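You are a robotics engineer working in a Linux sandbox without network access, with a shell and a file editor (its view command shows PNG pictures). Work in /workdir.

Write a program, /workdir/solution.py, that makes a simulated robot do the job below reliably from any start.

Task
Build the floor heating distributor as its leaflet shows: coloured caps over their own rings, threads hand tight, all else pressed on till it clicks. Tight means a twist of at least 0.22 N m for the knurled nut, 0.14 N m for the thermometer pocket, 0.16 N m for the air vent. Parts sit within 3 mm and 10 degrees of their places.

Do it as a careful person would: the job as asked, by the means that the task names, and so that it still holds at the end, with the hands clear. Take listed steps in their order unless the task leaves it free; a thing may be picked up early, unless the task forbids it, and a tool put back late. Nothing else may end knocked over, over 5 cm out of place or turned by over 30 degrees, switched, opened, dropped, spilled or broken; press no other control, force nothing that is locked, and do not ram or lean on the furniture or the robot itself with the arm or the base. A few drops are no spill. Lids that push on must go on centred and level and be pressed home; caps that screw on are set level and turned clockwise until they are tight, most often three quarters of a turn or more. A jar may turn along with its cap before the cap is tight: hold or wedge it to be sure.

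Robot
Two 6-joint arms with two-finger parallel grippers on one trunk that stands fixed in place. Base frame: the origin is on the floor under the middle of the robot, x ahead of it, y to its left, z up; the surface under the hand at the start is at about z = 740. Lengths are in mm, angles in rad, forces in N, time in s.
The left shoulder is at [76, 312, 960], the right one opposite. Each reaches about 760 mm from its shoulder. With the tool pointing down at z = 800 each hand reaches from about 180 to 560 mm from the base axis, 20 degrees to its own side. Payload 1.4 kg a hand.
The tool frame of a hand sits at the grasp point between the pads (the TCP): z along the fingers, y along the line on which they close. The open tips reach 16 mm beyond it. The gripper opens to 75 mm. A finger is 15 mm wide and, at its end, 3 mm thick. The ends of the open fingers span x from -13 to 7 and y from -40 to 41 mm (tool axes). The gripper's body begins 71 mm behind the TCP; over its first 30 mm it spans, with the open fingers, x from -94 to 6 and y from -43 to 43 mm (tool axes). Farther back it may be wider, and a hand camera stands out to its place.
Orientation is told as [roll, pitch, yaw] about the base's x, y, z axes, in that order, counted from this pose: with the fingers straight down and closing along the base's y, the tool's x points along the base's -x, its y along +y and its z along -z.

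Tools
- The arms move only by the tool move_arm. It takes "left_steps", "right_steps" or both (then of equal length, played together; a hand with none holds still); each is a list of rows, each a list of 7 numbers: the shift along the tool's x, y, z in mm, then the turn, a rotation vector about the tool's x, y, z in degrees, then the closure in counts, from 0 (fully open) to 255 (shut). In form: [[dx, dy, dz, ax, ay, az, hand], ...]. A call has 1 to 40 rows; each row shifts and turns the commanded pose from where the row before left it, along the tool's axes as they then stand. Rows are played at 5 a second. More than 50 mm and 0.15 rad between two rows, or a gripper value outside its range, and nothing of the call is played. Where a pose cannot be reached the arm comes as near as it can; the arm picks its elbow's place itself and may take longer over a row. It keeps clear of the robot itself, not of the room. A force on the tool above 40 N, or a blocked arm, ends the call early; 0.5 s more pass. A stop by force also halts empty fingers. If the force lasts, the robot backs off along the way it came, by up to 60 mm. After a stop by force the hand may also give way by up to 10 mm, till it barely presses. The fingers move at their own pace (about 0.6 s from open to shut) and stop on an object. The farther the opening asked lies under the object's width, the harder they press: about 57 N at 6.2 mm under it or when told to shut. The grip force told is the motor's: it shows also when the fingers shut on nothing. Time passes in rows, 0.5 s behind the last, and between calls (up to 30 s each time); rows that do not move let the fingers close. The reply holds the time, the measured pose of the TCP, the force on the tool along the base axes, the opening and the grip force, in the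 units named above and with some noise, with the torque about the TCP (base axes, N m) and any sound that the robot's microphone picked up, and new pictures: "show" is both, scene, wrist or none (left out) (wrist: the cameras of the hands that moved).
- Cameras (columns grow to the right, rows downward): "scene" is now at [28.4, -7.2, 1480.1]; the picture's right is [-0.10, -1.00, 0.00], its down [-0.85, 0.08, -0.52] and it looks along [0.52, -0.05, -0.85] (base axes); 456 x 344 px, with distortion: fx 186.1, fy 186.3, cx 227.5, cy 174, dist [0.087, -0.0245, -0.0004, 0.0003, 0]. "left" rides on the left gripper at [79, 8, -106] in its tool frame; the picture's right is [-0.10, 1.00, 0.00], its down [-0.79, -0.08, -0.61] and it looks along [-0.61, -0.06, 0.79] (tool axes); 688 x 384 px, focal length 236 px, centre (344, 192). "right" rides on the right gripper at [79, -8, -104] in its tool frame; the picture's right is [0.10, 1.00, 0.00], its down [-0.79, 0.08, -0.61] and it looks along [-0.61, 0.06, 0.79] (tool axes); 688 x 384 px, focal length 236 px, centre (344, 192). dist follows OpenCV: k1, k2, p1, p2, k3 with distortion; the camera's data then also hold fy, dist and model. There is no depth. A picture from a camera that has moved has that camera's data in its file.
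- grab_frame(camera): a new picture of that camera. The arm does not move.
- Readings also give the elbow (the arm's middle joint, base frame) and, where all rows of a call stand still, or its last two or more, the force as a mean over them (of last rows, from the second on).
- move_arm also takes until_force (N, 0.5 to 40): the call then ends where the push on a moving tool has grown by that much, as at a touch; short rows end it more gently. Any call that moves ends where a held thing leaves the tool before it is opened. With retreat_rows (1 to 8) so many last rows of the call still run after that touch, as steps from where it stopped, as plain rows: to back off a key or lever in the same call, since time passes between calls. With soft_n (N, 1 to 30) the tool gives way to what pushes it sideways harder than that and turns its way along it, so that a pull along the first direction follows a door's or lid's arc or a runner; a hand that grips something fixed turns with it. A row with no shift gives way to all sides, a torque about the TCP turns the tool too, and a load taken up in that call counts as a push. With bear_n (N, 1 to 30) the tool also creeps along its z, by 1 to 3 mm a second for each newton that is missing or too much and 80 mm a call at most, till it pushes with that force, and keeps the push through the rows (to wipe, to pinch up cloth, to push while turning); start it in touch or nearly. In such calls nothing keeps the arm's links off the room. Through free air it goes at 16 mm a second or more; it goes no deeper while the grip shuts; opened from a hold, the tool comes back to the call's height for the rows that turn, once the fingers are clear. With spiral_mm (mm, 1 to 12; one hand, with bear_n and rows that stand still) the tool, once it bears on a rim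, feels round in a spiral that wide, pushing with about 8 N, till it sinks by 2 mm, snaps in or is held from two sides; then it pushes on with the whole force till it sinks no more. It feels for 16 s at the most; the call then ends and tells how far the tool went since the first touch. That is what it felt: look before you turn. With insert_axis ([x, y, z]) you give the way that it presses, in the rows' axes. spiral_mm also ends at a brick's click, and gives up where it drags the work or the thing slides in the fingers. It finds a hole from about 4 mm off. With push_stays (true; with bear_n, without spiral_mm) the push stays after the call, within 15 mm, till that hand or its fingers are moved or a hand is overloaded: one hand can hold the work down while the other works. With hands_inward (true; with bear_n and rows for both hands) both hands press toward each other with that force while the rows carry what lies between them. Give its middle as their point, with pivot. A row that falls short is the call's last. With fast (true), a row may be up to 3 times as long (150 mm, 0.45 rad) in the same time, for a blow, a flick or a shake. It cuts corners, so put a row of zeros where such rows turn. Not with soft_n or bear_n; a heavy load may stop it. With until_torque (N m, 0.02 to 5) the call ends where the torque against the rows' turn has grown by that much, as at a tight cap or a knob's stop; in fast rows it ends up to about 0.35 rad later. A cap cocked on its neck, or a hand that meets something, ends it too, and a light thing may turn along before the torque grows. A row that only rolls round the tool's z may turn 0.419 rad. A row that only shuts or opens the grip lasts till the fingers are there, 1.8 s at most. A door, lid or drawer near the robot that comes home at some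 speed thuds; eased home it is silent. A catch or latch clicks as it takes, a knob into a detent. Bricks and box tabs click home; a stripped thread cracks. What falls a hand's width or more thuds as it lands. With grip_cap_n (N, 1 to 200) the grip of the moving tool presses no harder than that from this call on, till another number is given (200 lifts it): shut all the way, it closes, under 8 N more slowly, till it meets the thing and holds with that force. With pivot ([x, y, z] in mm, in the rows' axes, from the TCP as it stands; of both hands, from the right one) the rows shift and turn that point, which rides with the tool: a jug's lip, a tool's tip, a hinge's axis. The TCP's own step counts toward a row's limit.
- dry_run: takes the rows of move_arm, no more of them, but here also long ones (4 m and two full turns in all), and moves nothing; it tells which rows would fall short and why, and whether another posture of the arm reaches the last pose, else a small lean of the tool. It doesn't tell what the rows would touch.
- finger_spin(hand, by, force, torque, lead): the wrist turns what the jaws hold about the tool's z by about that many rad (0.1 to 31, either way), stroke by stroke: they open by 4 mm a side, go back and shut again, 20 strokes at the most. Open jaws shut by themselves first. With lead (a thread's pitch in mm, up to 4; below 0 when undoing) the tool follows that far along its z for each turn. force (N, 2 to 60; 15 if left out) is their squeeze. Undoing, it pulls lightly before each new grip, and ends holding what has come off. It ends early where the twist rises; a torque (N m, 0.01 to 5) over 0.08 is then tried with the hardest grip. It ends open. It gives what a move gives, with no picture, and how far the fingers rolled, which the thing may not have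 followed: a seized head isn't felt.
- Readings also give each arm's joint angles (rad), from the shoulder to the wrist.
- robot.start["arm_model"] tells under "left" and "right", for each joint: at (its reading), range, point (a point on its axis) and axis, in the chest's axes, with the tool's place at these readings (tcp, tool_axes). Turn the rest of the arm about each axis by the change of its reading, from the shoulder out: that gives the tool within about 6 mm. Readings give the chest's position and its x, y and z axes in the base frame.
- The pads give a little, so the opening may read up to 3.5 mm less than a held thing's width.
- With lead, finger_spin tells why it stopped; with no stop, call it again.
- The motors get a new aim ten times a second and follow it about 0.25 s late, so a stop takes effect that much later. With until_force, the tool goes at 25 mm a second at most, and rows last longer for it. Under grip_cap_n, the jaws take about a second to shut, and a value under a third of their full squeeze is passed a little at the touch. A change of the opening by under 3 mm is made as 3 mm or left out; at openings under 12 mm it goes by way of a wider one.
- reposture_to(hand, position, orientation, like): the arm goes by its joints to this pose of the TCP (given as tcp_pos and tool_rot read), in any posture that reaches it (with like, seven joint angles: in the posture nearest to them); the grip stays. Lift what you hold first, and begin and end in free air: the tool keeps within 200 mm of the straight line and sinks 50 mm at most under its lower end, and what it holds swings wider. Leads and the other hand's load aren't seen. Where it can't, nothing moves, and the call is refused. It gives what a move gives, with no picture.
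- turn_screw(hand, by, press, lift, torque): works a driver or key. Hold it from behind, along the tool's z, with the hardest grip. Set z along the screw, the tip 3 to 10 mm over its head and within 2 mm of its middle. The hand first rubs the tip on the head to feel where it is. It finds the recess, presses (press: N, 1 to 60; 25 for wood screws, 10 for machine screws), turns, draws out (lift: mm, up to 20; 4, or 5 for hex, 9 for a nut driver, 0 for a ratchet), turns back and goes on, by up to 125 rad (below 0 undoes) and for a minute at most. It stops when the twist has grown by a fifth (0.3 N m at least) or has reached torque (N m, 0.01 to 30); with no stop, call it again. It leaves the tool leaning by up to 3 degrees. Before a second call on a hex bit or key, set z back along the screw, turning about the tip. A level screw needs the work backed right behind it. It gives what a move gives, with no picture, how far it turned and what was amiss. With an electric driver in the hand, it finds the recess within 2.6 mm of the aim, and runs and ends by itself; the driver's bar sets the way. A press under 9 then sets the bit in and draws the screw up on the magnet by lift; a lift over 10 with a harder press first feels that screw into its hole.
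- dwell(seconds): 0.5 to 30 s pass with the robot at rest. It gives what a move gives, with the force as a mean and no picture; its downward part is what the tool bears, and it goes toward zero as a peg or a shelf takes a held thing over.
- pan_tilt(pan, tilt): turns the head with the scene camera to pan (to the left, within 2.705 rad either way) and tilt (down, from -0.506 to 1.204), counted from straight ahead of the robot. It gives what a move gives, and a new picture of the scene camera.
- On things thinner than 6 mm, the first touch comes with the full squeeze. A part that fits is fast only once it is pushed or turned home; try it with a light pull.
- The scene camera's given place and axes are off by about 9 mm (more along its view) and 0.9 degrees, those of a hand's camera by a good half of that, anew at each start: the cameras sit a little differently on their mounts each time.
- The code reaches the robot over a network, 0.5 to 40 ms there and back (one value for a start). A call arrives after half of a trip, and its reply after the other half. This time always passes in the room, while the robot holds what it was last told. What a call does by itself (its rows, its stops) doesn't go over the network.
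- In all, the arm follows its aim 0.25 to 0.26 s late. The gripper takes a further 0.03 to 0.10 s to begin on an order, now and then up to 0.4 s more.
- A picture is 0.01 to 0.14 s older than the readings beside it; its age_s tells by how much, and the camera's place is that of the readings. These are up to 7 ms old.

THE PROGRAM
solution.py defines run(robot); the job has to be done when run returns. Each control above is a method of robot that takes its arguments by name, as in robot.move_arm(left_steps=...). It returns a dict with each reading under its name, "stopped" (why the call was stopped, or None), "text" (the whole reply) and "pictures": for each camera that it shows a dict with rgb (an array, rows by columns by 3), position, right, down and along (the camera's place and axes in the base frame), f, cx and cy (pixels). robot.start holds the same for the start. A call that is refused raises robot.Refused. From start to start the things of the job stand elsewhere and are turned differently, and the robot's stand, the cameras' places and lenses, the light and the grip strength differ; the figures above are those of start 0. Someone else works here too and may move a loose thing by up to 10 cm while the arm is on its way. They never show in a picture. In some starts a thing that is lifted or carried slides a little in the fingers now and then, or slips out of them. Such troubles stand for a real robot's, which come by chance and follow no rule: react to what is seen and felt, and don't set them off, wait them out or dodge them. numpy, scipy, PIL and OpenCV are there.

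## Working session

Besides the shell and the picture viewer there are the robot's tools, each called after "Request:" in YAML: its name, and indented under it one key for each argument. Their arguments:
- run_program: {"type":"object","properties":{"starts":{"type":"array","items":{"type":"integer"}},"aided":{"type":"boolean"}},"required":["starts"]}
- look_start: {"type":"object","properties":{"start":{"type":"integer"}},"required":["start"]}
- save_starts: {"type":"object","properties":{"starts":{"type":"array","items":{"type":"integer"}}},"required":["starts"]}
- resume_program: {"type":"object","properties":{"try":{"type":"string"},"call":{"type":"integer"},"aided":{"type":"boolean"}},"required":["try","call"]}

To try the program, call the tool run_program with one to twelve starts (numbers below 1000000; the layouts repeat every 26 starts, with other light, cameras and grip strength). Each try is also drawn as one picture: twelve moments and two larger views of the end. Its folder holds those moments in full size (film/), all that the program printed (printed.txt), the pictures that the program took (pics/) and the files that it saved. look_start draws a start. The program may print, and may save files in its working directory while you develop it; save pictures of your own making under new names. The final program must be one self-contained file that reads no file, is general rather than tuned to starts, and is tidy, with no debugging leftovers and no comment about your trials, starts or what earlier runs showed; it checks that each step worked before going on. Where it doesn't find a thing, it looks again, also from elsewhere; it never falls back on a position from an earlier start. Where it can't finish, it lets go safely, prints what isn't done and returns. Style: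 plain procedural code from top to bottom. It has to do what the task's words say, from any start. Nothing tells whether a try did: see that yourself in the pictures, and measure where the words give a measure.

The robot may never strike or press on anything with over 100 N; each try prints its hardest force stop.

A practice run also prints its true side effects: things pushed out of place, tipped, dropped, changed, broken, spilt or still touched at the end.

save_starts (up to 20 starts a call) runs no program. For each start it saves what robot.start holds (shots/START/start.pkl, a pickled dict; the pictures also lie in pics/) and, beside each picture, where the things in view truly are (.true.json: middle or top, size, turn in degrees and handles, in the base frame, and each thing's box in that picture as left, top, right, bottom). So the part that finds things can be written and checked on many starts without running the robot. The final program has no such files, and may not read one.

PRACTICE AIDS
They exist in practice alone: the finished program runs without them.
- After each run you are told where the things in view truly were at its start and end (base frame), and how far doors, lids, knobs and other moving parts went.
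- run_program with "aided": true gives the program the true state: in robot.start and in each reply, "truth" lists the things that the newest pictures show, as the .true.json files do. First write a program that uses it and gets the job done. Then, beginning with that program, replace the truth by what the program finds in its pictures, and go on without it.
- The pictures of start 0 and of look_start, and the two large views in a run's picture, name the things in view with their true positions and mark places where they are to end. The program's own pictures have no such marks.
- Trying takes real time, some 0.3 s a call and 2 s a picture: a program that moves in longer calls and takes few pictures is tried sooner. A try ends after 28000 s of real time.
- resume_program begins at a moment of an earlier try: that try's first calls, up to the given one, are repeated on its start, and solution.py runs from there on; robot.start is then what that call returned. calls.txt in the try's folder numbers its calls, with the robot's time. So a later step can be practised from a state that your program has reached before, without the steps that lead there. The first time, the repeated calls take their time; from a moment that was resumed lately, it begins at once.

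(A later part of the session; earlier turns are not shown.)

View /workdir/v/a.png

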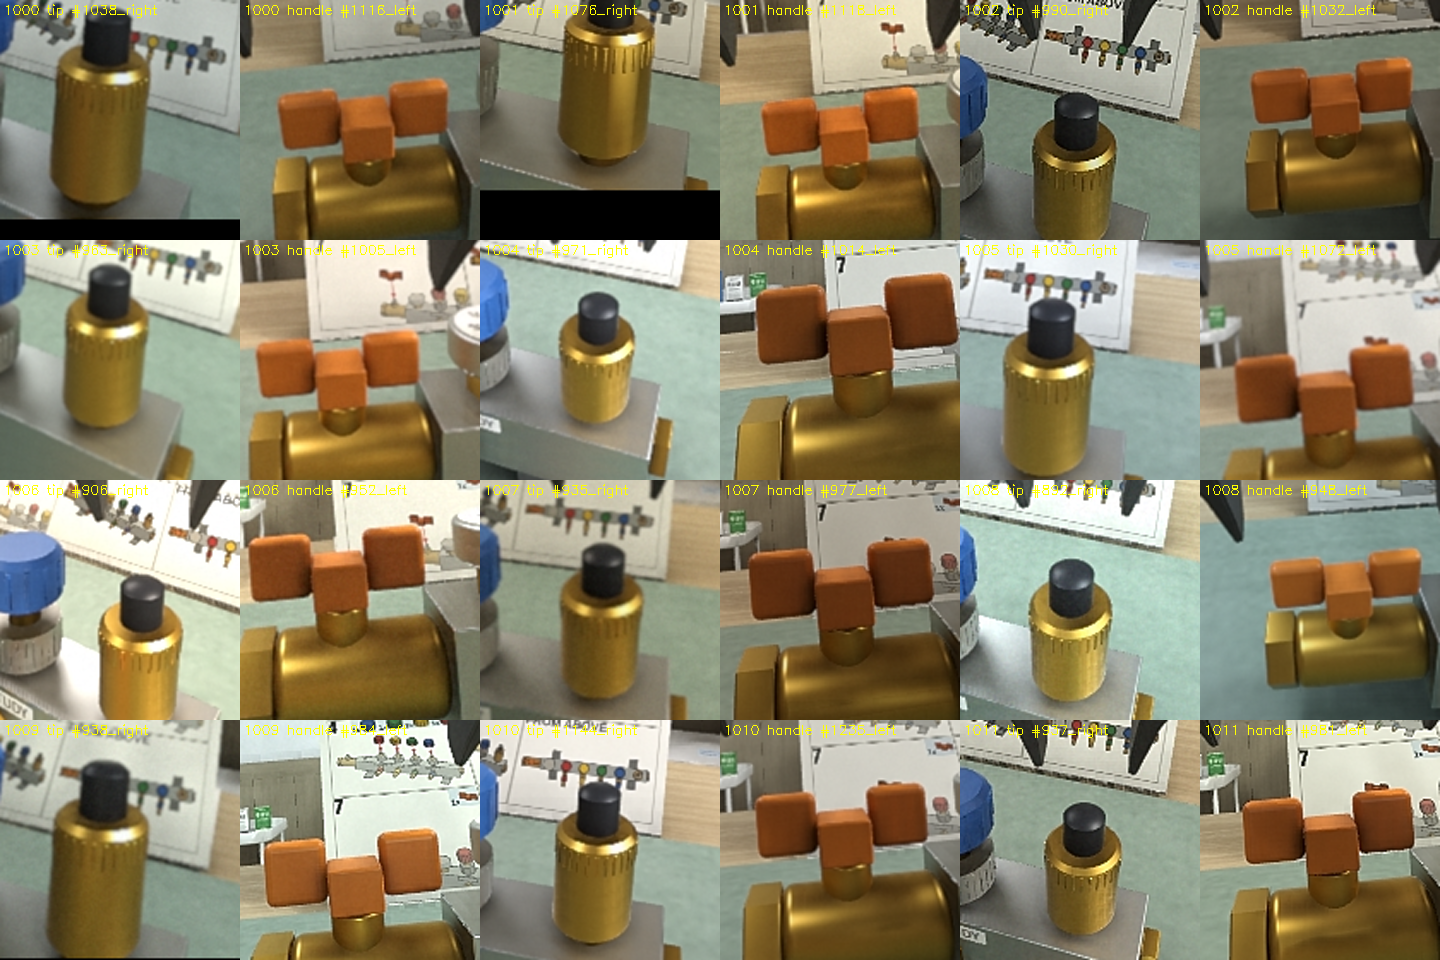

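View /workdir/runs/026_start1001/pics/1076_right.png

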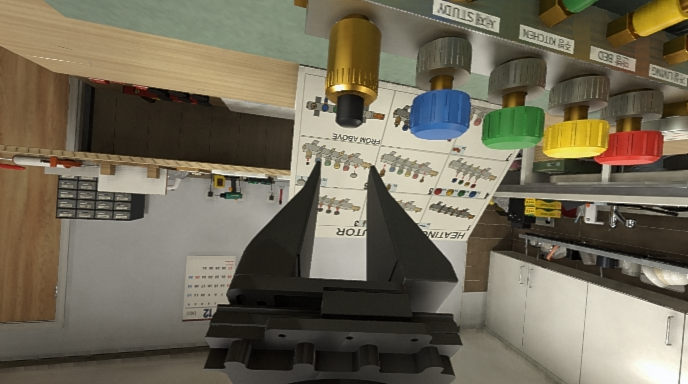

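```bash
cd /workdir; for d in runs/026_*; do echo $d $(grep -c . $d/printed.txt) $(tail -1 $d/printed.txt); done; cmp solution.py runs/026_start1000/solution.py && echo same; grep -v "move_arm$\|grab_frame$\|pan_tilt$" runs/026_*/calls.txt | head; sed -n 150,262p solution.py
```

```text
runs/026_start1000 5 The distributor is built.
runs/026_start1001 2 The distributor is built.
runs/026_start1002 2 The distributor is built.
runs/026_start1003 1 The distributor is built.
runs/026_start1004 2 The distributor is built.
runs/026_start1005 2 The distributor is built.
runs/026_start1006 2 The distributor is built.
runs/026_start1007 2 The distributor is built.
runs/026_start1008 1 The distributor is built.
runs/026_start1009 1 The distributor is built.
runs/026_start1010 2 The distributor is built.
runs/026_start1011 2 The distributor is built.
same
TABLE = -9.0
BOARD = (-160.0, 168.0, -424.0, 474.0)
BENCH = (-420.0, 150.0, -595.0, 625.0)  # the free part of the table
BAR_TOP, SEAT_TOP = 55.4, 69.7
COLOURS = ('red', 'yellow', 'green', 'blue')
SEATS = (93.0, 31.0, -31.0, -93.0)
POCKET_Y, VENT_Y, SPINDLE_Y = 155.0, -155.0, 218.0
# The wooden holders: x, y, half width, height, bore radius, offset of the bores.
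HOLDERS = {'insert': (-100, 405, 46.8, 26, 8.4, 30), 'pocket': (-70, 300, 18.6, 30, 6.4, 0),
           'dial': (-130, 230, 15.4, 33, 3.4, 0), 'vent': (-65, -245, 18.5, 13.5, 6.1, 0)}


def distributor():
    pieces = block('steel', -20, 20, -185, 185, 16.2, BAR_TOP)
    for colour, y in zip(COLOURS, SEATS):
        pieces += lathe('brass', [(11.9, BAR_TOP), (11.9, SEAT_TOP)], frame((0, y, 0)))
        pieces += bore(7.3, frame((0, y, SEAT_TOP)))
        outlet = frame((0, y, 31.3), -90 * DEG * EY)
        pieces += lathe('brass', [(8.3, 20), (8.3, 33)], outlet, 6) + lathe(colour, [(9.3, 33), (9.3, 51.3)], outlet)
        pieces += lathe('brass', [(6.1, 51.3), (6.1, 69.8)], outlet)
    pieces += bore(5.9, frame((0, POCKET_Y, BAR_TOP))) + bore(5.9, frame((0, VENT_Y, BAR_TOP)))
    pipe, neck = frame((0, 0, 35.7), -90 * DEG * EX), frame((0, SPINDLE_Y, 0))
    pieces += lathe('brass', [(15.4, 185), (15.4, 241.2)], pipe) + lathe('brass', [(15.1, 241.2), (15.1, 252.7)], pipe, 6)
    return pieces + lathe('brass', [(8.6, 35.7), (8.6, 59.4)], neck) + block('steel', -3.4, 3.4, -3.4, 3.4, 59.4, 69.2, neck)


def holes(name):
    """Where the holder for this kind of part has its bores."""
    x, y, *_, offset = HOLDERS[name]
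    return sorted({(x + a * offset, y + b * offset) for a in (1, -1) for b in (1, -1)})


def board():
    pieces = block('board', *BOARD, TABLE, 0)
    for name, (x, y, half, height, radius, _) in HOLDERS.items():
        pieces += block('wood', x - half, x + half, y - half, y + half, 0, height)
        for hole in holes(name):
            pieces += bore(radius, frame((*hole, height)))
    return pieces


FIXTURE = solid(distributor() + board())

# A finger's sections along the tool's z: z, x of the edge near the camera, x of the far edge, thickness.
FINGER = np.array([[13, 7.0, -6.7, 1.4], [4, 7.0, -15.0, 3.3], [-5, 6.9, -21.5, 4.8], [-18, 8.7, -29.7, 6.1],
                   [-30, 8.4, -37.5, 11.6], [-50, 9.0, -53.0, 19.3]])
OPEN = 75.0


def gripper(width):
    """The gripper's pieces in the tool's axes, at this opening."""
    sections = [(-72, 9, -62, 26), (-56, 9, -57, 24), *FINGER[::-1], (16, 3, -4, 1.2)]
    pieces = block('black', -94, 8, -52, 52, -101, -68)
    for side in (1, -1):
        rings = [np.array([[near, 0, z], [near, thick, z], [far, thick, z], [far, 0, z]]) for z, near, far, thick in sections]
        rings = [(ring + width / 2 * EY) * (1, side, 1) for ring in rings]
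        pieces += [('black', low, high) for low, high in zip(rings, rings[1:])]
    return pieces


def new_kind(name, pieces, rests):
    """rests: the tilts of its axis, in degrees, in which it can lie still."""
    corners = np.vstack([np.vstack(piece[1:]) for piece in pieces])
    return Record(name=name, shape=solid(pieces), stuff=pieces[0][0], corners=corners, height=round(corners[:, 2].max()),
                  reach=length(corners - (0, 0, corners[:, 2].max() / 2)).max(), rests=rests, holds=None)


FLIPPED = frame(turn=np.pi * EX)
KINDS = {kind.name: kind for kind in [
    new_kind('insert', lathe('brass', [(6.6, 0), (7.3, 1.2), (7.3, 24), (11.3, 24), (11.3, 27), (6.6, 27), (6.6, 45.8)])
             + lathe('steel', [(3.8, 45.8), (3.8, 60)]), (0, 81, 103)),
    new_kind('nut', lathe('steel', [(17, 0), (17, 18)]) + bore(7.3, frame((0, 0, 18))) + bore(12.4, FLIPPED), (0, 90, 180)),
    *[new_kind(colour, lathe(colour, [(18, 0), (18, 19.8), (14.6, 23)]) + bore(4.2, FLIPPED), (0, 90, 180)) for colour in COLOURS],
    new_kind('pocket', lathe('brass', [(4.8, 0), (5.6, 1.2), (5.6, 28)]) + lathe('brass', [(11.65, 28), (11.65, 42)], sides=6)
             + bore(3.2, frame((0, 0, 42))), (0, 75, 90, 180)),
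    new_kind('dial', lathe('steel', [(2.7, 0), (2.7, 31), (20.7, 31), (20.7, 43.7)]), (0, 60, 90, 180)),
    new_kind('vent', lathe('brass', [(5.25, 0), (5.25, 9), (7.2, 9), (15.8, 17.7), (15.8, 53.7), (3.65, 53.7), (3.65, 66)]), (0, 90)),
    new_kind('tip', lathe('black', [(8, 0), (8, 13.6), (4.7, 15.3)]) + bore(4, FLIPPED), (0, 90, 180)),
    new_kind('handle', block('orange', -8.8, 8.8, -8.8, 8.8, 0, 15.5) + block('orange', -2.9, 2.9, 9.4, 29.7, 3.8, 24)
             + block('orange', -2.9, 2.9, -29.7, -9.4, 3.8, 24) + lathe('bore', [(4.1, -0.05), (4.1, 0.05)], FLIPPED, 4),
             (0, 90, 123, 180)),
]}


def new_seat(name, y, home, loose, mouth, clear=None, twist=0):
    """Heights of the part's lower end: at home, how much higher it stops unfastened, where it has to find its way in,
    and where it is clear of the seat; twist is what makes its thread tight."""
    return Record(kind=KINDS[name], pose=frame((0, y, home)), loose=loose, mouth=mouth, clear=clear or mouth, twist=twist,
                  clicks=name != 'insert' and not twist, part=None, done=False, fast=False, presses=0, turned=0)


def leaflet():
    """The seats, in the order in which they are filled."""
    return [*[new_seat('insert', y, 45.7, 0, SEAT_TOP) for y in SEATS],
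            *[new_seat('nut', y, 60, 4.5, 78.5, 105.7, twist=0.22) for y in SEATS],
            *[new_seat(colour, y, 92.5, 1, 105.7) for colour, y in zip(COLOURS, SEATS)],
            new_seat('pocket', POCKET_Y, 27.4, 4.5, BAR_TOP, twist=0.14), new_seat('vent', VENT_Y, 45.3, 4.5, BAR_TOP, twist=0.16),
            new_seat('dial', POCKET_Y, 38.4, 1, 69.4), new_seat('tip', VENT_Y, 101, 1, 111.3),
            new_seat('handle', SPINDLE_Y, 59.4, 1, 69.2)]


def ground(points):
    """The height of the board or the table under the points."""
    x, y = points[..., 0], points[..., 1]
    return np.where((x > BOARD[0]) & (x < BOARD[1]) & (y > BOARD[2]) & (y < BOARD[3]), 0.0, TABLE)


def middle(kind, pose):
    return carry(pose, (0, 0, kind.height / 2))


def resting(kind, place, yaw, tilt):
    """The pose of a part that rests with its middle over the place and its top tilted toward the yaw."""
```

Request:
run_program:
  starts: [1012,1013,1014,1015,1016,1017,1018,1019,1020,1021,1023,1024]

```text
start 1012: the program ran to its end; ended at 1842 s after 955 calls; force stops 0; side effects: none; picture: runs/027_start1012/film.png
truly, at the start (base frame, mm): valve insert middle [424.0, 230.0, 770.0], turned 101.0 degrees; valve insert middle [594.0, 388.0, 781.0], turned -59.0 degrees; valve insert middle [504.0, 353.0, 779.0], turned 159.0 degrees; knurled nut middle [540.0, -278.0, 758.0], turned 94.0 degrees; knurled nut middle [594.0, -302.0, 758.0], turned -21.0 degrees; knurled nut middle [399.0, -386.0, 749.0], turned -151.0 degrees; knurled nut middle [602.0, -362.0, 758.0], turned 21.0 degrees; red valve cap middle [418.0, 53.0, 751.0], turned 140.0 degrees; yellow valve cap middle [532.0, 225.0, 760.0], turned 34.0 degrees; green valve cap middle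 [409.0, -77.0, 751.0], turned -109.0 degrees; blue valve cap middle [470.0, -24.0, 757.0], turned 115.0 degrees; thermometer pocket middle [655.0, 326.0, 762.0], turned -7.0 degrees; dial thermometer middle [450.0, 379.0, 762.0], turned -15.0 degrees; air vent middle [575.0, -210.0, 785.0], turned -90.0 degrees; vent cap middle [452.0, -193.0, 748.0], turned -132.0 degrees; butterfly handle middle [440.0, -254.0, 749.0], turned -130.0 degrees
truly, at the end (base frame, mm): valve insert middle [639.0, 4.0, 825.0], turned -3.0 degrees; valve insert middle [639.0, 66.0, 825.0], turned 95.0 degrees; valve insert middle [639.0, 128.0, 825.0], turned 133.0 degrees; knurled nut middle [639.0, 66.0, 818.0], turned 118.0 degrees; knurled nut middle [639.0, 4.0, 818.0], turned -5.0 degrees; knurled nut middle [639.0, 128.0, 818.0], turned -67.0 degrees; knurled nut middle [639.0, -58.0, 818.0], turned 46.0 degrees; red valve cap middle [639.0, 128.0, 853.0], turned 159.0 degrees; yellow valve cap middle [639.0, 66.0, 853.0], turned 34.0 degrees; green valve cap middle [639.0, 4.0, 853.0], turned -109.0 degrees; blue valve cap middle [639.0, -58.0, 853.0], turned 13.0 degrees; thermometer pocket middle [639.0, 190.0, 798.0], turned 28.0 degrees; dial thermometer middle [639.0, 190.0, 811.0], turned -37.0 degrees; air vent middle [639.0, -120.0, 827.0], turned -82.0 degrees; vent cap middle [639.0, -120.0, 858.0], turned 105.0 degrees; butterfly handle middle [639.0, 253.0, 821.0], turned 91.0 degrees
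yellow: the part is not where it was.
The distributor is built.

start 1013: the program ran to its end; ended at 1742 s after 905 calls; force stops 0; side effects: none; picture: runs/027_start1013/film.png
truly, at the start (base frame, mm): valve insert middle [418.0, 400.0, 770.0], turned 179.0 degrees; valve insert middle [535.0, 115.0, 779.0], turned 105.0 degrees; valve insert middle [626.0, 328.0, 779.0], turned 41.0 degrees; knurled nut middle [507.0, -335.0, 758.0], turned -90.0 degrees; knurled nut middle [551.0, -416.0, 758.0], turned -116.0 degrees; knurled nut middle [598.0, -349.0, 758.0], turned -116.0 degrees; knurled nut middle [374.0, -432.0, 749.0], turned 12.0 degrees; red valve cap middle [435.0, 8.0, 751.0], turned -159.0 degrees; yellow valve cap middle [410.0, 111.0, 751.0], turned -71.0 degrees; green valve cap middle [390.0, -193.0, 751.0], turned 49.0 degrees; blue valve cap middle [527.0, -40.0, 760.0], turned 121.0 degrees; thermometer pocket middle [442.0, 434.0, 751.0], turned 139.0 degrees; dial thermometer middle [443.0, 343.0, 762.0], turned -68.0 degrees; air vent middle [575.0, -260.0, 785.0], turned -90.0 degrees; vent cap middle [471.0, -180.0, 748.0], turned 86.0 degrees; butterfly handle middle [430.0, -121.0, 749.0], turned 93.0 degrees
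truly, at the end (base frame, mm): valve insert middle [639.0, 78.0, 825.0], turned 102.0 degrees; valve insert middle [639.0, 16.0, 825.0], turned 12.0 degrees; knurled nut middle [639.0, 16.0, 818.0], turned -65.0 degrees; knurled nut middle [639.0, 78.0, 818.0], turned -87.0 degrees; knurled nut middle [639.0, -46.0, 818.0], turned -94.0 degrees; knurled nut middle [639.0, -108.0, 818.0], turned 58.0 degrees; red valve cap middle [639.0, 78.0, 853.0], turned -139.0 degrees; yellow valve cap middle [639.0, 16.0, 853.0], turned -66.0 degrees; green valve cap middle [638.0, -46.0, 853.0], turned 54.0 degrees; blue valve cap middle [639.0, -108.0, 853.0], turned 110.0 degrees; thermometer pocket middle [639.0, 140.0, 798.0], turned -105.0 degrees; dial thermometer middle [639.0, 140.0, 811.0], turned -87.0 degrees; air vent middle [639.0, -170.0, 827.0], turned -80.0 degrees; butterfly handle middle [639.0, 203.0, 821.0], turned 89.0 degrees; steel cup middle [180.0, -720.0, 779.0], turned 0.0 degrees; yellow t-shirt middle [391.0, 718.0, 772.0], its own corners (two of the hem, then the upper outer ends) [[395.0, 639.0, 741.0], [387.0, 711.0, 741.0], [489.0, 767.0, 741.0], [314.0, 663.0, 741.0]], the middle of its top edge [413.0, 802.0, 745.0], 20% lying open
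handle: the part is not where it was.
The distributor is built.

start 1014: the program ran to its end; ended at 1796 s after 916 calls; force stops 0; side effects: none; picture: runs/027_start1014/film.png
truly, at the start (base frame, mm): valve insert middle [700.0, 298.0, 779.0], turned 93.0 degrees; valve insert middle [658.0, 429.0, 770.0], turned -64.0 degrees; valve insert middle [697.0, 381.0, 779.0], turned 141.0 degrees; valve insert middle [566.0, 247.0, 779.0], turned -163.0 degrees; knurled nut middle [484.0, -433.0, 749.0], turned -64.0 degrees; knurled nut middle [563.0, -426.0, 758.0], turned -11.0 degrees; knurled nut middle [658.0, -380.0, 758.0], turned 101.0 degrees; knurled nut middle [652.0, -468.0, 758.0], turned -50.0 degrees; red valve cap middle [556.0, 4.0, 760.0], turned 162.0 degrees; yellow valve cap middle [382.0, 248.0, 751.0], turned -124.0 degrees; green valve cap middle [473.0, -140.0, 751.0], turned 67.0 degrees; blue valve cap middle [475.0, 6.0, 751.0], turned 18.0 degrees; thermometer pocket middle [485.0, 190.0, 753.0], turned -51.0 degrees; dial thermometer middle [469.0, 75.0, 762.0], turned -163.0 degrees; air vent middle [557.0, -371.0, 765.0], turned 41.0 degrees; vent cap middle [532.0, -142.0, 757.0], turned 174.0 degrees
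truly, at the end (base frame, mm): valve insert middle [692.0, -158.0, 825.0], turned 87.0 degrees; valve insert middle [691.0, -34.0, 825.0], turned -95.0 degrees; valve insert middle [691.0, -95.0, 825.0], turned 111.0 degrees; valve insert middle [691.0, 29.0, 825.0], turned 175.0 degrees; knurled nut middle [691.0, 28.0, 818.0], turned -17.0 degrees; knurled nut middle [384.0, -68.0, 749.0], turned -3.0 degrees; knurled nut middle [691.0, -96.0, 818.0], turned 120.0 degrees; knurled nut middle [691.0, -34.0, 818.0], turned -27.0 degrees; red valve cap middle [557.0, 4.0, 760.0], turned 162.0 degrees; yellow valve cap middle [382.0, 248.0, 751.0], turned -124.0 degrees; green valve cap middle [473.0, -140.0, 751.0], turned 67.0 degrees; blue valve cap middle [475.0, 6.0, 751.0], turned 18.0 degrees; thermometer pocket middle [485.0, 190.0, 753.0], turned -51.0 degrees; dial thermometer middle [469.0, 75.0, 762.0], turned -163.0 degrees; air vent middle [562.0, -375.0, 765.0], turned -48.0 degrees; vent cap middle [533.0, -142.0, 757.0], turned 174.0 degrees
nut: the part is not in its seat.
nut: the part does not go in.
nut: the part does not go in.
Not done: nut, nut, red, yellow, green, blue, pocket, vent, dial, tip, handle.

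start 1015: the program ran to its end; ended at 1857 s after 996 calls; force stops 0; side effects: none; picture: runs/027_start1015/film.png
truly, at the start (base frame, mm): valve insert middle [455.0, 412.0, 770.0], turned 47.0 degrees; valve insert middle [446.0, 189.0, 770.0], turned 15.0 degrees; valve insert middle [516.0, 296.0, 779.0], turned 49.0 degrees; valve insert middle [510.0, 246.0, 779.0], turned 179.0 degrees; knurled nut middle [577.0, -318.0, 758.0], turned -162.0 degrees; knurled nut middle [518.0, -328.0, 758.0], turned -119.0 degrees; knurled nut middle [306.0, -339.0, 749.0], turned -37.0 degrees; knurled nut middle [486.0, -436.0, 756.0], turned -71.0 degrees; red valve cap middle [426.0, 89.0, 751.0], turned -86.0 degrees; yellow valve cap middle [673.0, 369.0, 760.0], turned 77.0 degrees; green valve cap middle [390.0, -102.0, 751.0], turned 126.0 degrees; blue valve cap middle [450.0, -21.0, 751.0], turned -154.0 degrees; thermometer pocket middle [606.0, 370.0, 762.0], turned -173.0 degrees; dial thermometer middle [416.0, 316.0, 762.0], turned -180.0 degrees; air vent middle [575.0, -260.0, 785.0], turned -90.0 degrees; vent cap middle [542.0, -160.0, 757.0], turned 85.0 degrees
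truly, at the end (base frame, mm): valve insert middle [639.0, 16.0, 825.0], turned 1.0 degrees; valve insert middle [639.0, -45.0, 825.0], turned -7.0 degrees; valve insert middle [639.0, 79.0, 825.0], turned 28.0 degrees; knurled nut middle [639.0, -45.0, 818.0], turned -144.0 degrees; knurled nut middle [640.0, 17.0, 818.0], turned -93.0 degrees; knurled nut middle [640.0, 79.0, 818.0], turned 2.0 degrees; knurled nut middle [639.0, -107.0, 818.0], turned 52.0 degrees; red valve cap middle [639.0, 79.0, 853.0], turned -76.0 degrees; yellow valve cap middle [639.0, 16.0, 853.0], turned 101.0 degrees; green valve cap middle [639.0, -45.0, 853.0], turned 118.0 degrees; blue valve cap middle [639.0, -107.0, 853.0], turned -172.0 degrees; thermometer pocket middle [640.0, 141.0, 798.0], turned 108.0 degrees; dial thermometer middle [640.0, 141.0, 811.0], turned 163.0 degrees; air vent middle [639.0, -169.0, 827.0], turned -78.0 degrees; vent cap middle [639.0, -169.0, 858.0], turned 81.0 degrees; butterfly handle middle [640.0, 204.0, 821.0], turned -88.0 degrees
nut: the part does not go in.
The distributor is built.

start 1016: the program ran to its end; ended at 2114 s after 1271 calls; force stops 0; side effects: none; picture: runs/027_start1016/film.png
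truly, at the start (base frame, mm): valve insert middle [367.0, 463.0, 752.0], turned 52.0 degrees; valve insert middle [567.0, 395.0, 779.0], turned -16.0 degrees; valve insert middle [405.0, 198.0, 770.0], turned -131.0 degrees; valve insert middle [608.0, 465.0, 779.0], turned -179.0 degrees; knurled nut middle [457.0, -285.0, 758.0], turned -90.0 degrees; knurled nut middle [442.0, -345.0, 758.0], turned 26.0 degrees; knurled nut middle [524.0, -285.0, 758.0], turned -90.0 degrees; knurled nut middle [524.0, -352.0, 758.0], turned -90.0 degrees; red valve cap middle [369.0, 31.0, 751.0], turned -157.0 degrees; yellow valve cap middle [619.0, 385.0, 760.0], turned -114.0 degrees; green valve cap middle [374.0, -262.0, 751.0], turned -177.0 degrees; blue valve cap middle [440.0, -4.0, 760.0], turned 31.0 degrees; thermometer pocket middle [392.0, 379.0, 751.0], turned 40.0 degrees; dial thermometer middle [361.0, 349.0, 762.0], turned 84.0 degrees; air vent middle [609.0, -223.0, 765.0], turned 178.0 degrees; vent cap middle [299.0, -74.0, 748.0], turned 83.0 degrees
truly, at the end (base frame, mm): valve insert middle [592.0, -59.0, 825.0], turned 164.0 degrees; valve insert middle [591.0, 65.0, 825.0], turned -46.0 degrees; valve insert middle [591.0, 127.0, 825.0], turned -133.0 degrees; valve insert middle [592.0, 3.0, 825.0], turned 129.0 degrees; knurled nut middle [330.0, 121.0, 749.0], turned -35.0 degrees; knurled nut middle [591.0, 65.0, 818.0], turned 60.0 degrees; knurled nut middle [525.0, -285.0, 758.0], turned -90.0 degrees; knurled nut middle [591.0, 127.0, 818.0], turned -55.0 degrees; red valve cap middle [369.0, 31.0, 751.0], turned -157.0 degrees; yellow valve cap middle [620.0, 385.0, 760.0], turned -114.0 degrees; green valve cap middle [374.0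, -262.0, 751.0], turned -177.0 degrees; blue valve cap middle [441.0, -4.0, 760.0], turned 31.0 degrees; thermometer pocket middle [392.0, 379.0, 751.0], turned 40.0 degrees; dial thermometer middle [361.0, 349.0, 762.0], turned 84.0 degrees; air vent middle [610.0, -223.0, 765.0], turned 178.0 degrees; vent cap middle [299.0, -74.0, 748.0], turned 83.0 degrees
nut: the part is not in its seat.
nut: the part is not where it was.
nut: the part does not go in.
nut: the part does not go in.
nut: the part does not go in.
nut: the part does not go in.
nut: the part does not go in.
nut: the part does not go in.
nut: the part does not go in.
Not done: nut, nut, nut, red, yellow, green, blue, pocket, vent, dial, tip, handle.

start 1017: the program ran to its end; ended at 2455 s after 1114 calls; force stops 0; side effects: none; picture: runs/027_start1017/film.png
truly, at the start (base frame, mm): valve insert middle [508.0, 295.0, 770.0], turned -137.0 degrees; valve insert middle [689.0, 177.0, 779.0], turned 109.0 degrees; valve insert middle [496.0, 348.0, 770.0], turned 65.0 degrees; valve insert middle [624.0, 408.0, 770.0], turned 73.0 degrees; knurled nut middle [646.0, -479.0, 758.0], turned -33.0 degrees; knurled nut middle [433.0, -499.0, 749.0], turned -49.0 degrees; knurled nut middle [516.0, -536.0, 754.0], turned 167.0 degrees; knurled nut middle [580.0, -525.0, 758.0], turned -161.0 degrees; red valve cap middle [435.0, -12.0, 751.0], turned 40.0 degrees; yellow valve cap middle [567.0, 221.0, 760.0], turned 132.0 degrees; green valve cap middle [520.0, -391.0, 757.0], turned -123.0 degrees; blue valve cap middle [482.0, -163.0, 751.0], turned 28.0 degrees; thermometer pocket middle [503.0, 202.0, 751.0], turned 100.0 degrees; dial thermometer middle [547.0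, 14.0, 771.0], turned -102.0 degrees; air vent middle [663.0, -366.0, 765.0], turned 4.0 degrees; vent cap middle [447.0, -238.0, 748.0], turned 128.0 degrees
truly, at the end (base frame, mm): valve insert middle [690.0, -22.0, 825.0], turned -163.0 degrees; valve insert middle [691.0, -84.0, 825.0], turned 39.0 degrees; knurled nut middle [690.0, -22.0, 818.0], turned -7.0 degrees; knurled nut middle [690.0, -146.0, 818.0], turned -22.0 degrees; knurled nut middle [690.0, -208.0, 818.0], turned -78.0 degrees; knurled nut middle [690.0, -84.0, 818.0], turned -119.0 degrees; red valve cap middle [690.0, -22.0, 853.0], turned -21.0 degrees; yellow valve cap middle [691.0, -84.0, 853.0], turned 108.0 degrees; green valve cap middle [690.0, -146.0, 853.0], turned -16.0 degrees; blue valve cap middle [691.0, -208.0, 853.0], turned 21.0 degrees; thermometer pocket middle [691.0, 40.0, 798.0], turned 38.0 degrees; dial thermometer middle [522.0, 14.0, 769.0], turned -136.0 degrees; air vent middle [690.0, -270.0, 827.0], turned -96.0 degrees; vent cap middle [447.0, -238.0, 748.0], turned 128.0 degrees; butterfly handle middle [513.0, -314.0, 749.0], turned -78.0 degrees; yellow t-shirt middle [441.0, 618.0, 772.0], its own corners (two of the hem, then the upper outer ends) [[445.0, 539.0, 741.0], [437.0, 611.0, 741.0], [539.0, 667.0, 741.0], [364.0, 563.0, 741.0]], the middle of its top edge [463.0, 702.0, 745.0], 20% lying open
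dial: the part is not where it was.
dial: the part is not found.
dial: the part cannot be taken.
dial: the part is not found.
Not done: dial, tip, handle.

start 1018: the program ran to its end; ended at 1855 s after 946 calls; force stops 0; side effects: none; picture: runs/027_start1018/film.png
truly, at the start (base frame, mm): valve insert middle [400.0, 273.0, 752.0], turned 101.0 degrees; valve insert middle [481.0, 256.0, 779.0], turned 167.0 degrees; valve insert middle [517.0, 593.0, 770.0], turned 57.0 degrees; valve insert middle [623.0, 460.0, 779.0], turned 176.0 degrees; knurled nut middle [502.0, -334.0, 758.0], turned 51.0 degrees; knurled nut middle [348.0, -279.0, 749.0], turned -138.0 degrees; knurled nut middle [604.0, -248.0, 758.0], turned 172.0 degrees; knurled nut middle [583.0, -346.0, 756.0], turned 136.0 degrees; red valve cap middle [418.0, 160.0, 751.0], turned -85.0 degrees; yellow valve cap middle [326.0, 466.0, 751.0], turned 11.0 degrees; green valve cap middle [335.0, -100.0, 751.0], turned 171.0 degrees; blue valve cap middle [487.0, 128.0, 760.0], turned 43.0 degrees; thermometer pocket middle [491.0, 377.0, 762.0], turned 155.0 degrees; dial thermometer middle [635.0, 542.0, 771.0], turned 15.0 degrees; air vent middle [433.0, -236.0, 756.0], turned 96.0 degrees; vent cap middle [442.0, -175.0, 748.0], turned -172.0 degrees
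truly, at the end (base frame, mm): valve insert middle [639.0, -8.0, 825.0], turned 8.0 degrees; valve insert middle [639.0, 54.0, 825.0], turned 142.0 degrees; valve insert middle [639.0, 116.0, 825.0], turned -7.0 degrees; valve insert middle [639.0, 178.0, 825.0], turned 151.0 degrees; knurled nut middle [639.0, 54.0, 818.0], turned 78.0 degrees; knurled nut middle [639.0, 178.0, 818.0], turned -95.0 degrees; knurled nut middle [639.0, -8.0, 818.0], turned 168.0 degrees; knurled nut middle [639.0, 116.0, 818.0], turned -121.0 degrees; red valve cap middle [639.0, 178.0, 853.0], turned -73.0 degrees; yellow valve cap middle [639.0, 116.0, 853.0], turned -66.0 degrees; green valve cap middle [639.0, 54.0, 853.0], turned -158.0 degrees; blue valve cap middle [639.0, -8.0, 853.0], turned 19.0 degrees; thermometer pocket middle [639.0, 240.0, 798.0], turned 85.0 degrees; dial thermometer middle [639.0, 240.0, 811.0], turned -6.0 degrees; air vent middle [639.0, -70.0, 827.0], turned -158.0 degrees; vent cap middle [639.0, -70.0, 858.0], turned -167.0 degrees
dial: the part is not where it was.
The distributor is built.

start 1019: the program ran to its end; ended at 1880 s after 974 calls; force stops 0; side effects: none; picture: runs/027_start1019/film.png
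truly, at the start (base frame, mm): valve insert middle [698.0, 359.0, 779.0], turned 73.0 degrees; valve insert middle [514.0, 103.0, 770.0], turned 68.0 degrees; valve insert middle [486.0, 179.0, 770.0], turned 16.0 degrees; valve insert middle [513.0, 479.0, 770.0], turned 107.0 degrees; knurled nut middle [537.0, -355.0, 758.0], turned 105.0 degrees; knurled nut middle [608.0, -434.0, 758.0], turned 168.0 degrees; knurled nut middle [435.0, -372.0, 749.0], turned -92.0 degrees; knurled nut middle [653.0, -379.0, 758.0], turned -18.0 degrees; red valve cap middle [450.0, 83.0, 751.0], turned -71.0 degrees; yellow valve cap middle [374.0, 230.0, 751.0], turned 142.0 degrees; green valve cap middle [457.0, -114.0, 751.0], turned -16.0 degrees; blue valve cap middle [436.0, -16.0, 751.0], turned -37.0 degrees; thermometer pocket middle [680.0, 270.0, 762.0], turned 27.0 degrees; dial thermometer middle [626.0, 334.0, 771.0], turned 156.0 degrees; air vent middle [659.0, -318.0, 765.0], turned 70.0 degrees; vent cap middle [457.0, -294.0, 748.0], turned 78.0 degrees
truly, at the end (base frame, mm): valve insert middle [690.0, -109.0, 825.0], turned -96.0 degrees; valve insert middle [690.0, 15.0, 825.0], turned 67.0 degrees; valve insert middle [690.0, -47.0, 825.0], turned -6.0 degrees; valve insert middle [691.0, 77.0, 825.0], turned 64.0 degrees; knurled nut middle [691.0, 15.0, 818.0], turned 126.0 degrees; knurled nut middle [690.0, -47.0, 818.0], turned -176.0 degrees; knurled nut middle [691.0, 77.0, 818.0], turned -66.0 degrees; knurled nut middle [690.0, -109.0, 818.0], turned -64.0 degrees; red valve cap middle [691.0, 77.0, 853.0], turned -61.0 degrees; yellow valve cap middle [690.0, 15.0, 853.0], turned 170.0 degrees; green valve cap middle [690.0, -47.0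, 853.0], turned -20.0 degrees; blue valve cap middle [690.0, -109.0, 853.0], turned -58.0 degrees; thermometer pocket middle [691.0, 139.0, 798.0], turned 74.0 degrees; dial thermometer middle [691.0, 139.0, 811.0], turned -167.0 degrees; air vent middle [690.0, -171.0, 827.0], turned -142.0 degrees; vent cap middle [690.0, -171.0, 858.0], turned 87.0 degrees
The distributor is built.

start 1020: the program ran to its end; ended at 1766 s after 948 calls; force stops 0; side effects: none; picture: runs/027_start1020/film.png
truly, at the start (base frame, mm): valve insert middle [498.0, 355.0, 779.0], turned 33.0 degrees; valve insert middle [433.0, 317.0, 770.0], turned -161.0 degrees; valve insert middle [638.0, 458.0, 779.0], turned 92.0 degrees; valve insert middle [438.0, 195.0, 770.0], turned -38.0 degrees; knurled nut middle [297.0, -297.0, 749.0], turned 157.0 degrees; knurled nut middle [515.0, -320.0, 758.0], turned 147.0 degrees; knurled nut middle [577.0, -274.0, 758.0], turned 24.0 degrees; knurled nut middle [608.0, -395.0, 757.0], turned 14.0 degrees; red valve cap middle [525.0, 81.0, 760.0], turned 169.0 degrees; yellow valve cap middle [510.0, 165.0, 760.0], turned -90.0 degrees; green valve cap middle [330.0, -222.0, 751.0], turned 96.0 degrees; blue valve cap middle [408.0, 129.0, 751.0], turned 103.0 degrees; thermometer pocket middle [442.0, 412.0, 753.0], turned 66.0 degrees; dial thermometer middle [513.0, 466.0, 771.0], turned 60.0 degrees; air vent middle [575.0, -210.0, 785.0], turned -90.0 degrees; vent cap middle [410.0, -49.0, 748.0], turned 104.0 degrees
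truly, at the end (base frame, mm): valve insert middle [639.0, 128.0, 825.0], turned -177.0 degrees; valve insert middle [639.0, 66.0, 825.0], turned 38.0 degrees; knurled nut middle [639.0, 128.0, 818.0], turned -153.0 degrees; knurled nut middle [639.0, 66.0, 818.0], turned 168.0 degrees; knurled nut middle [639.0, 4.0, 818.0], turned 35.0 degrees; knurled nut middle [639.0, -58.0, 818.0], turned 94.0 degrees; red valve cap middle [639.0, 128.0, 853.0], turned 180.0 degrees; yellow valve cap middle [639.0, 66.0, 853.0], turned -94.0 degrees; green valve cap middle [639.0, 4.0, 853.0], turned 143.0 degrees; blue valve cap middle [639.0, -58.0, 853.0], turned 75.0 degrees; thermometer pocket middle [639.0, 190.0, 798.0], turned 80.0 degrees; dial thermometer middle [639.0, 190.0, 811.0], turned 87.0 degrees; air vent middle [639.0, -120.0, 827.0], turned -86.0 degrees; vent cap middle [639.0, -120.0, 858.0], turned 86.0 degrees; butterfly handle middle [639.0, 253.0, 821.0], turned 91.0 degrees; steel cup middle [180.0, -670.0, 779.0], turned 0.0 degrees
The distributor is built.

start 1021: the program ran to its end; ended at 1796 s after 944 calls; force stops 0; side effects: none; picture: runs/027_start1021/film.png
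truly, at the start (base frame, mm): valve insert middle [504.0, 419.0, 770.0], turned -114.0 degrees; valve insert middle [526.0, 274.0, 779.0], turned -157.0 degrees; valve insert middle [656.0, 323.0, 779.0], turned 146.0 degrees; valve insert middle [525.0, 119.0, 779.0], turned -28.0 degrees; knurled nut middle [598.0, -488.0, 758.0], turned 0.0 degrees; knurled nut middle [523.0, -379.0, 758.0], turned 65.0 degrees; knurled nut middle [588.0, -426.0, 758.0], turned -134.0 degrees; knurled nut middle [372.0, -382.0, 749.0], turned 157.0 degrees; red valve cap middle [384.0, -103.0, 751.0], turned 111.0 degrees; yellow valve cap middle [470.0, 269.0, 757.0], turned -178.0 degrees; green valve cap middle [391.0, -169.0, 751.0], turned -6.0 degrees; blue valve cap middle [510.0, -103.0, 760.0], turned -5.0 degrees; thermometer pocket middle [432.0, 406.0, 753.0], turned 162.0 degrees; dial thermometer middle [410.0, 334.0, 762.0], turned 142.0 degrees; air vent middle [575.0, -310.0, 785.0], turned -90.0 degrees; vent cap middle [509.0, -210.0, 757.0], turned -125.0 degrees
truly, at the end (base frame, mm): valve insert middle [639.0, 28.0, 825.0], turned 118.0 degrees; valve insert middle [640.0, -34.0, 825.0], turned -46.0 degrees; knurled nut middle [640.0, 28.0, 818.0], turned 23.0 degrees; knurled nut middle [639.0, -96.0, 818.0], turned 80.0 degrees; knurled nut middle [639.0, -34.0, 818.0], turned -112.0 degrees; knurled nut middle [639.0, -158.0, 818.0], turned -163.0 degrees; red valve cap middle [639.0, 28.0, 853.0], turned 143.0 degrees; yellow valve cap middle [640.0, -34.0, 853.0], turned 128.0 degrees; green valve cap middle [640.0, -96.0, 853.0], turned -7.0 degrees; blue valve cap middle [639.0, -158.0, 853.0], turned -11.0 degrees; thermometer pocket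 middle [640.0, 90.0, 798.0], turned 64.0 degrees; dial thermometer middle [640.0, 90.0, 811.0], turned 29.0 degrees; air vent middle [639.0, -220.0, 827.0], turned -80.0 degrees; butterfly handle middle [640.0, 153.0, 821.0], turned -90.0 degrees; yellow t-shirt middle [391.0, 668.0, 772.0], its own corners (two of the hem, then the upper outer ends) [[395.0, 589.0, 741.0], [387.0, 661.0, 741.0], [489.0, 717.0, 741.0], [314.0, 613.0, 741.0]], the middle of its top edge [413.0, 752.0, 745.0], 20% lying open; steel cup middle [180.0, -770.0, 779.0], turned 0.0 degrees
dial: the part is not where it was.
The distributor is built.

start 1023: the program ran to its end; ended at 1840 s after 987 calls; force stops 0; side effects: none; picture: runs/027_start1023/film.png
truly, at the start (base frame, mm): valve insert middle [584.0, 463.0, 752.0], turned -151.0 degrees; valve insert middle [494.0, 399.0, 779.0], turned -161.0 degrees; valve insert middle [454.0, 282.0, 770.0], turned 38.0 degrees; valve insert middle [423.0, 338.0, 770.0], turned -106.0 degrees; knurled nut middle [546.0, -410.0, 758.0], turned -26.0 degrees; knurled nut middle [352.0, -429.0, 749.0], turned -82.0 degrees; knurled nut middle [415.0, -390.0, 749.0], turned 94.0 degrees; knurled nut middle [577.0, -496.0, 756.0], turned 70.0 degrees; red valve cap middle [468.0, -13.0, 757.0], turned -128.0 degrees; yellow valve cap middle [371.0, 93.0, 751.0], turned -169.0 degrees; green valve cap middle [360.0, -196.0, 751.0], turned -65.0 degrees; blue valve cap middle [382.0, -83.0, 751.0], turned 27.0 degrees; thermometer pocket middle [516.0, 273.0, 762.0], turned -109.0 degrees; dial thermometer middle [655.0, 240.0, 771.0], turned 106.0 degrees; air vent middle [575.0, -310.0, 785.0], turned -90.0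 degrees; vent cap middle [432.0, -187.0, 748.0], turned 29.0 degrees
truly, at the end (base frame, mm): valve insert middle [639.0, -95.0, 825.0], turned 171.0 degrees; valve insert middle [638.0, -33.0, 825.0], turned 7.0 degrees; valve insert middle [638.0, 29.0, 825.0], turned -137.0 degrees; knurled nut middle [638.0, 29.0, 818.0], turned -18.0 degrees; knurled nut middle [639.0, -95.0, 818.0], turned 8.0 degrees; knurled nut middle [638.0, -33.0, 818.0], turned 122.0 degrees; knurled nut middle [639.0, -157.0, 818.0], turned 151.0 degrees; red valve cap middle [638.0, 29.0, 853.0], turned -21.0 degrees; yellow valve cap middle [638.0, -33.0, 853.0], turned 168.0 degrees; green valve cap middle [639.0, -95.0, 853.0], turned -83.0 degrees; blue valve cap middle [639.0, -157.0, 853.0], turned -38.0 degrees; thermometer pocket middle [638.0, 91.0, 798.0], turned 69.0 degrees; dial thermometer middle [638.0, 91.0, 811.0], turned 90.0 degrees; air vent middle [639.0, -219.0, 827.0], turned -69.0 degrees; vent cap middle [639.0, -219.0, 858.0], turned 22.0 degrees; butterfly handle middle [638.0, 154.0, 821.0], turned -90.0 degrees
nut: the part is not where it was.
The distributor is built.

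start 1024: the program ran to its end; ended at 1875 s after 992 calls; force stops 0; side effects: none; picture: runs/027_start1024/film.png
truly, at the start (base frame, mm): valve insert middle [471.0, 42.0, 770.0], turned -42.0 degrees; valve insert middle [577.0, 210.0, 779.0], turned -161.0 degrees; valve insert middle [584.0, 412.0, 770.0], turned -10.0 degrees; valve insert middle [492.0, 106.0, 770.0], turned -136.0 degrees; knurled nut middle [557.0, -435.0, 758.0], turned -90.0 degrees; knurled nut middle [465.0, -475.0, 749.0], turned 94.0 degrees; knurled nut middle [522.0, -514.0, 755.0], turned -124.0 degrees; knurled nut middle [651.0, -498.0, 758.0], turned -168.0 degrees; red valve cap middle [423.0, -139.0, 751.0], turned -52.0 degrees; yellow valve cap middle [392.0, 166.0, 751.0], turned -146.0 degrees; green valve cap middle [569.0, -367.0, 760.0], turned -140.0 degrees; blue valve cap middle [501.0, -90.0, 751.0], turned -117.0 degrees; thermometer pocket middle [704.0, 287.0, 762.0], turned 71.0 degrees; dial thermometer middle [634.0, 218.0, 771.0], turned 63.0 degrees; air vent middle [661.0, -346.0, 765.0], turned -122.0 degrees; vent cap middle [467.0, -205.0, 748.0], turned -60.0 degrees
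truly, at the end (base frame, mm): valve insert middle [689.0, -22.0, 825.0], turned -41.0 degrees; valve insert middle [689.0, -84.0, 825.0], turned -159.0 degrees; knurled nut middle [689.0, -22.0, 818.0], turned -58.0 degrees; knurled nut middle [689.0, -84.0, 818.0], turned 127.0 degrees; knurled nut middle [689.0, -208.0, 818.0], turned -6.0 degrees; knurled nut middle [689.0, -146.0, 818.0], turned -148.0 degrees; red valve cap middle [689.0, -22.0, 853.0], turned -83.0 degrees; yellow valve cap middle [689.0, -84.0, 853.0], turned -180.0 degrees; green valve cap middle [689.0, -146.0, 853.0], turned -117.0 degrees; blue valve cap middle [690.0, -208.0, 853.0], turned -133.0 degrees; thermometer pocket middle [689.0, 40.0, 798.0], turned 65.0 degrees; dial thermometer middle [689.0, 40.0, 811.0], turned 4.0 degrees; air vent middle [690.0, -270.0, 827.0], turned -132.0 degrees; butterfly handle middle [689.0, 103.0, 821.0], turned 90.0 degrees; yellow t-shirt middle [441.0, 618.0, 772.0], its own corners (two of the hem, then the upper outer ends) [[445.0, 539.0, 741.0], [437.0, 611.0, 741.0], [539.0, 667.0, 741.0], [364.0, 563.0, 741.0]], the middle of its top edge [463.0, 702.0, 745.0], 20% lying open; steel cup middle [230.0, -820.0, 779.0], turned 0.0 degrees
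The distributor is built.
```

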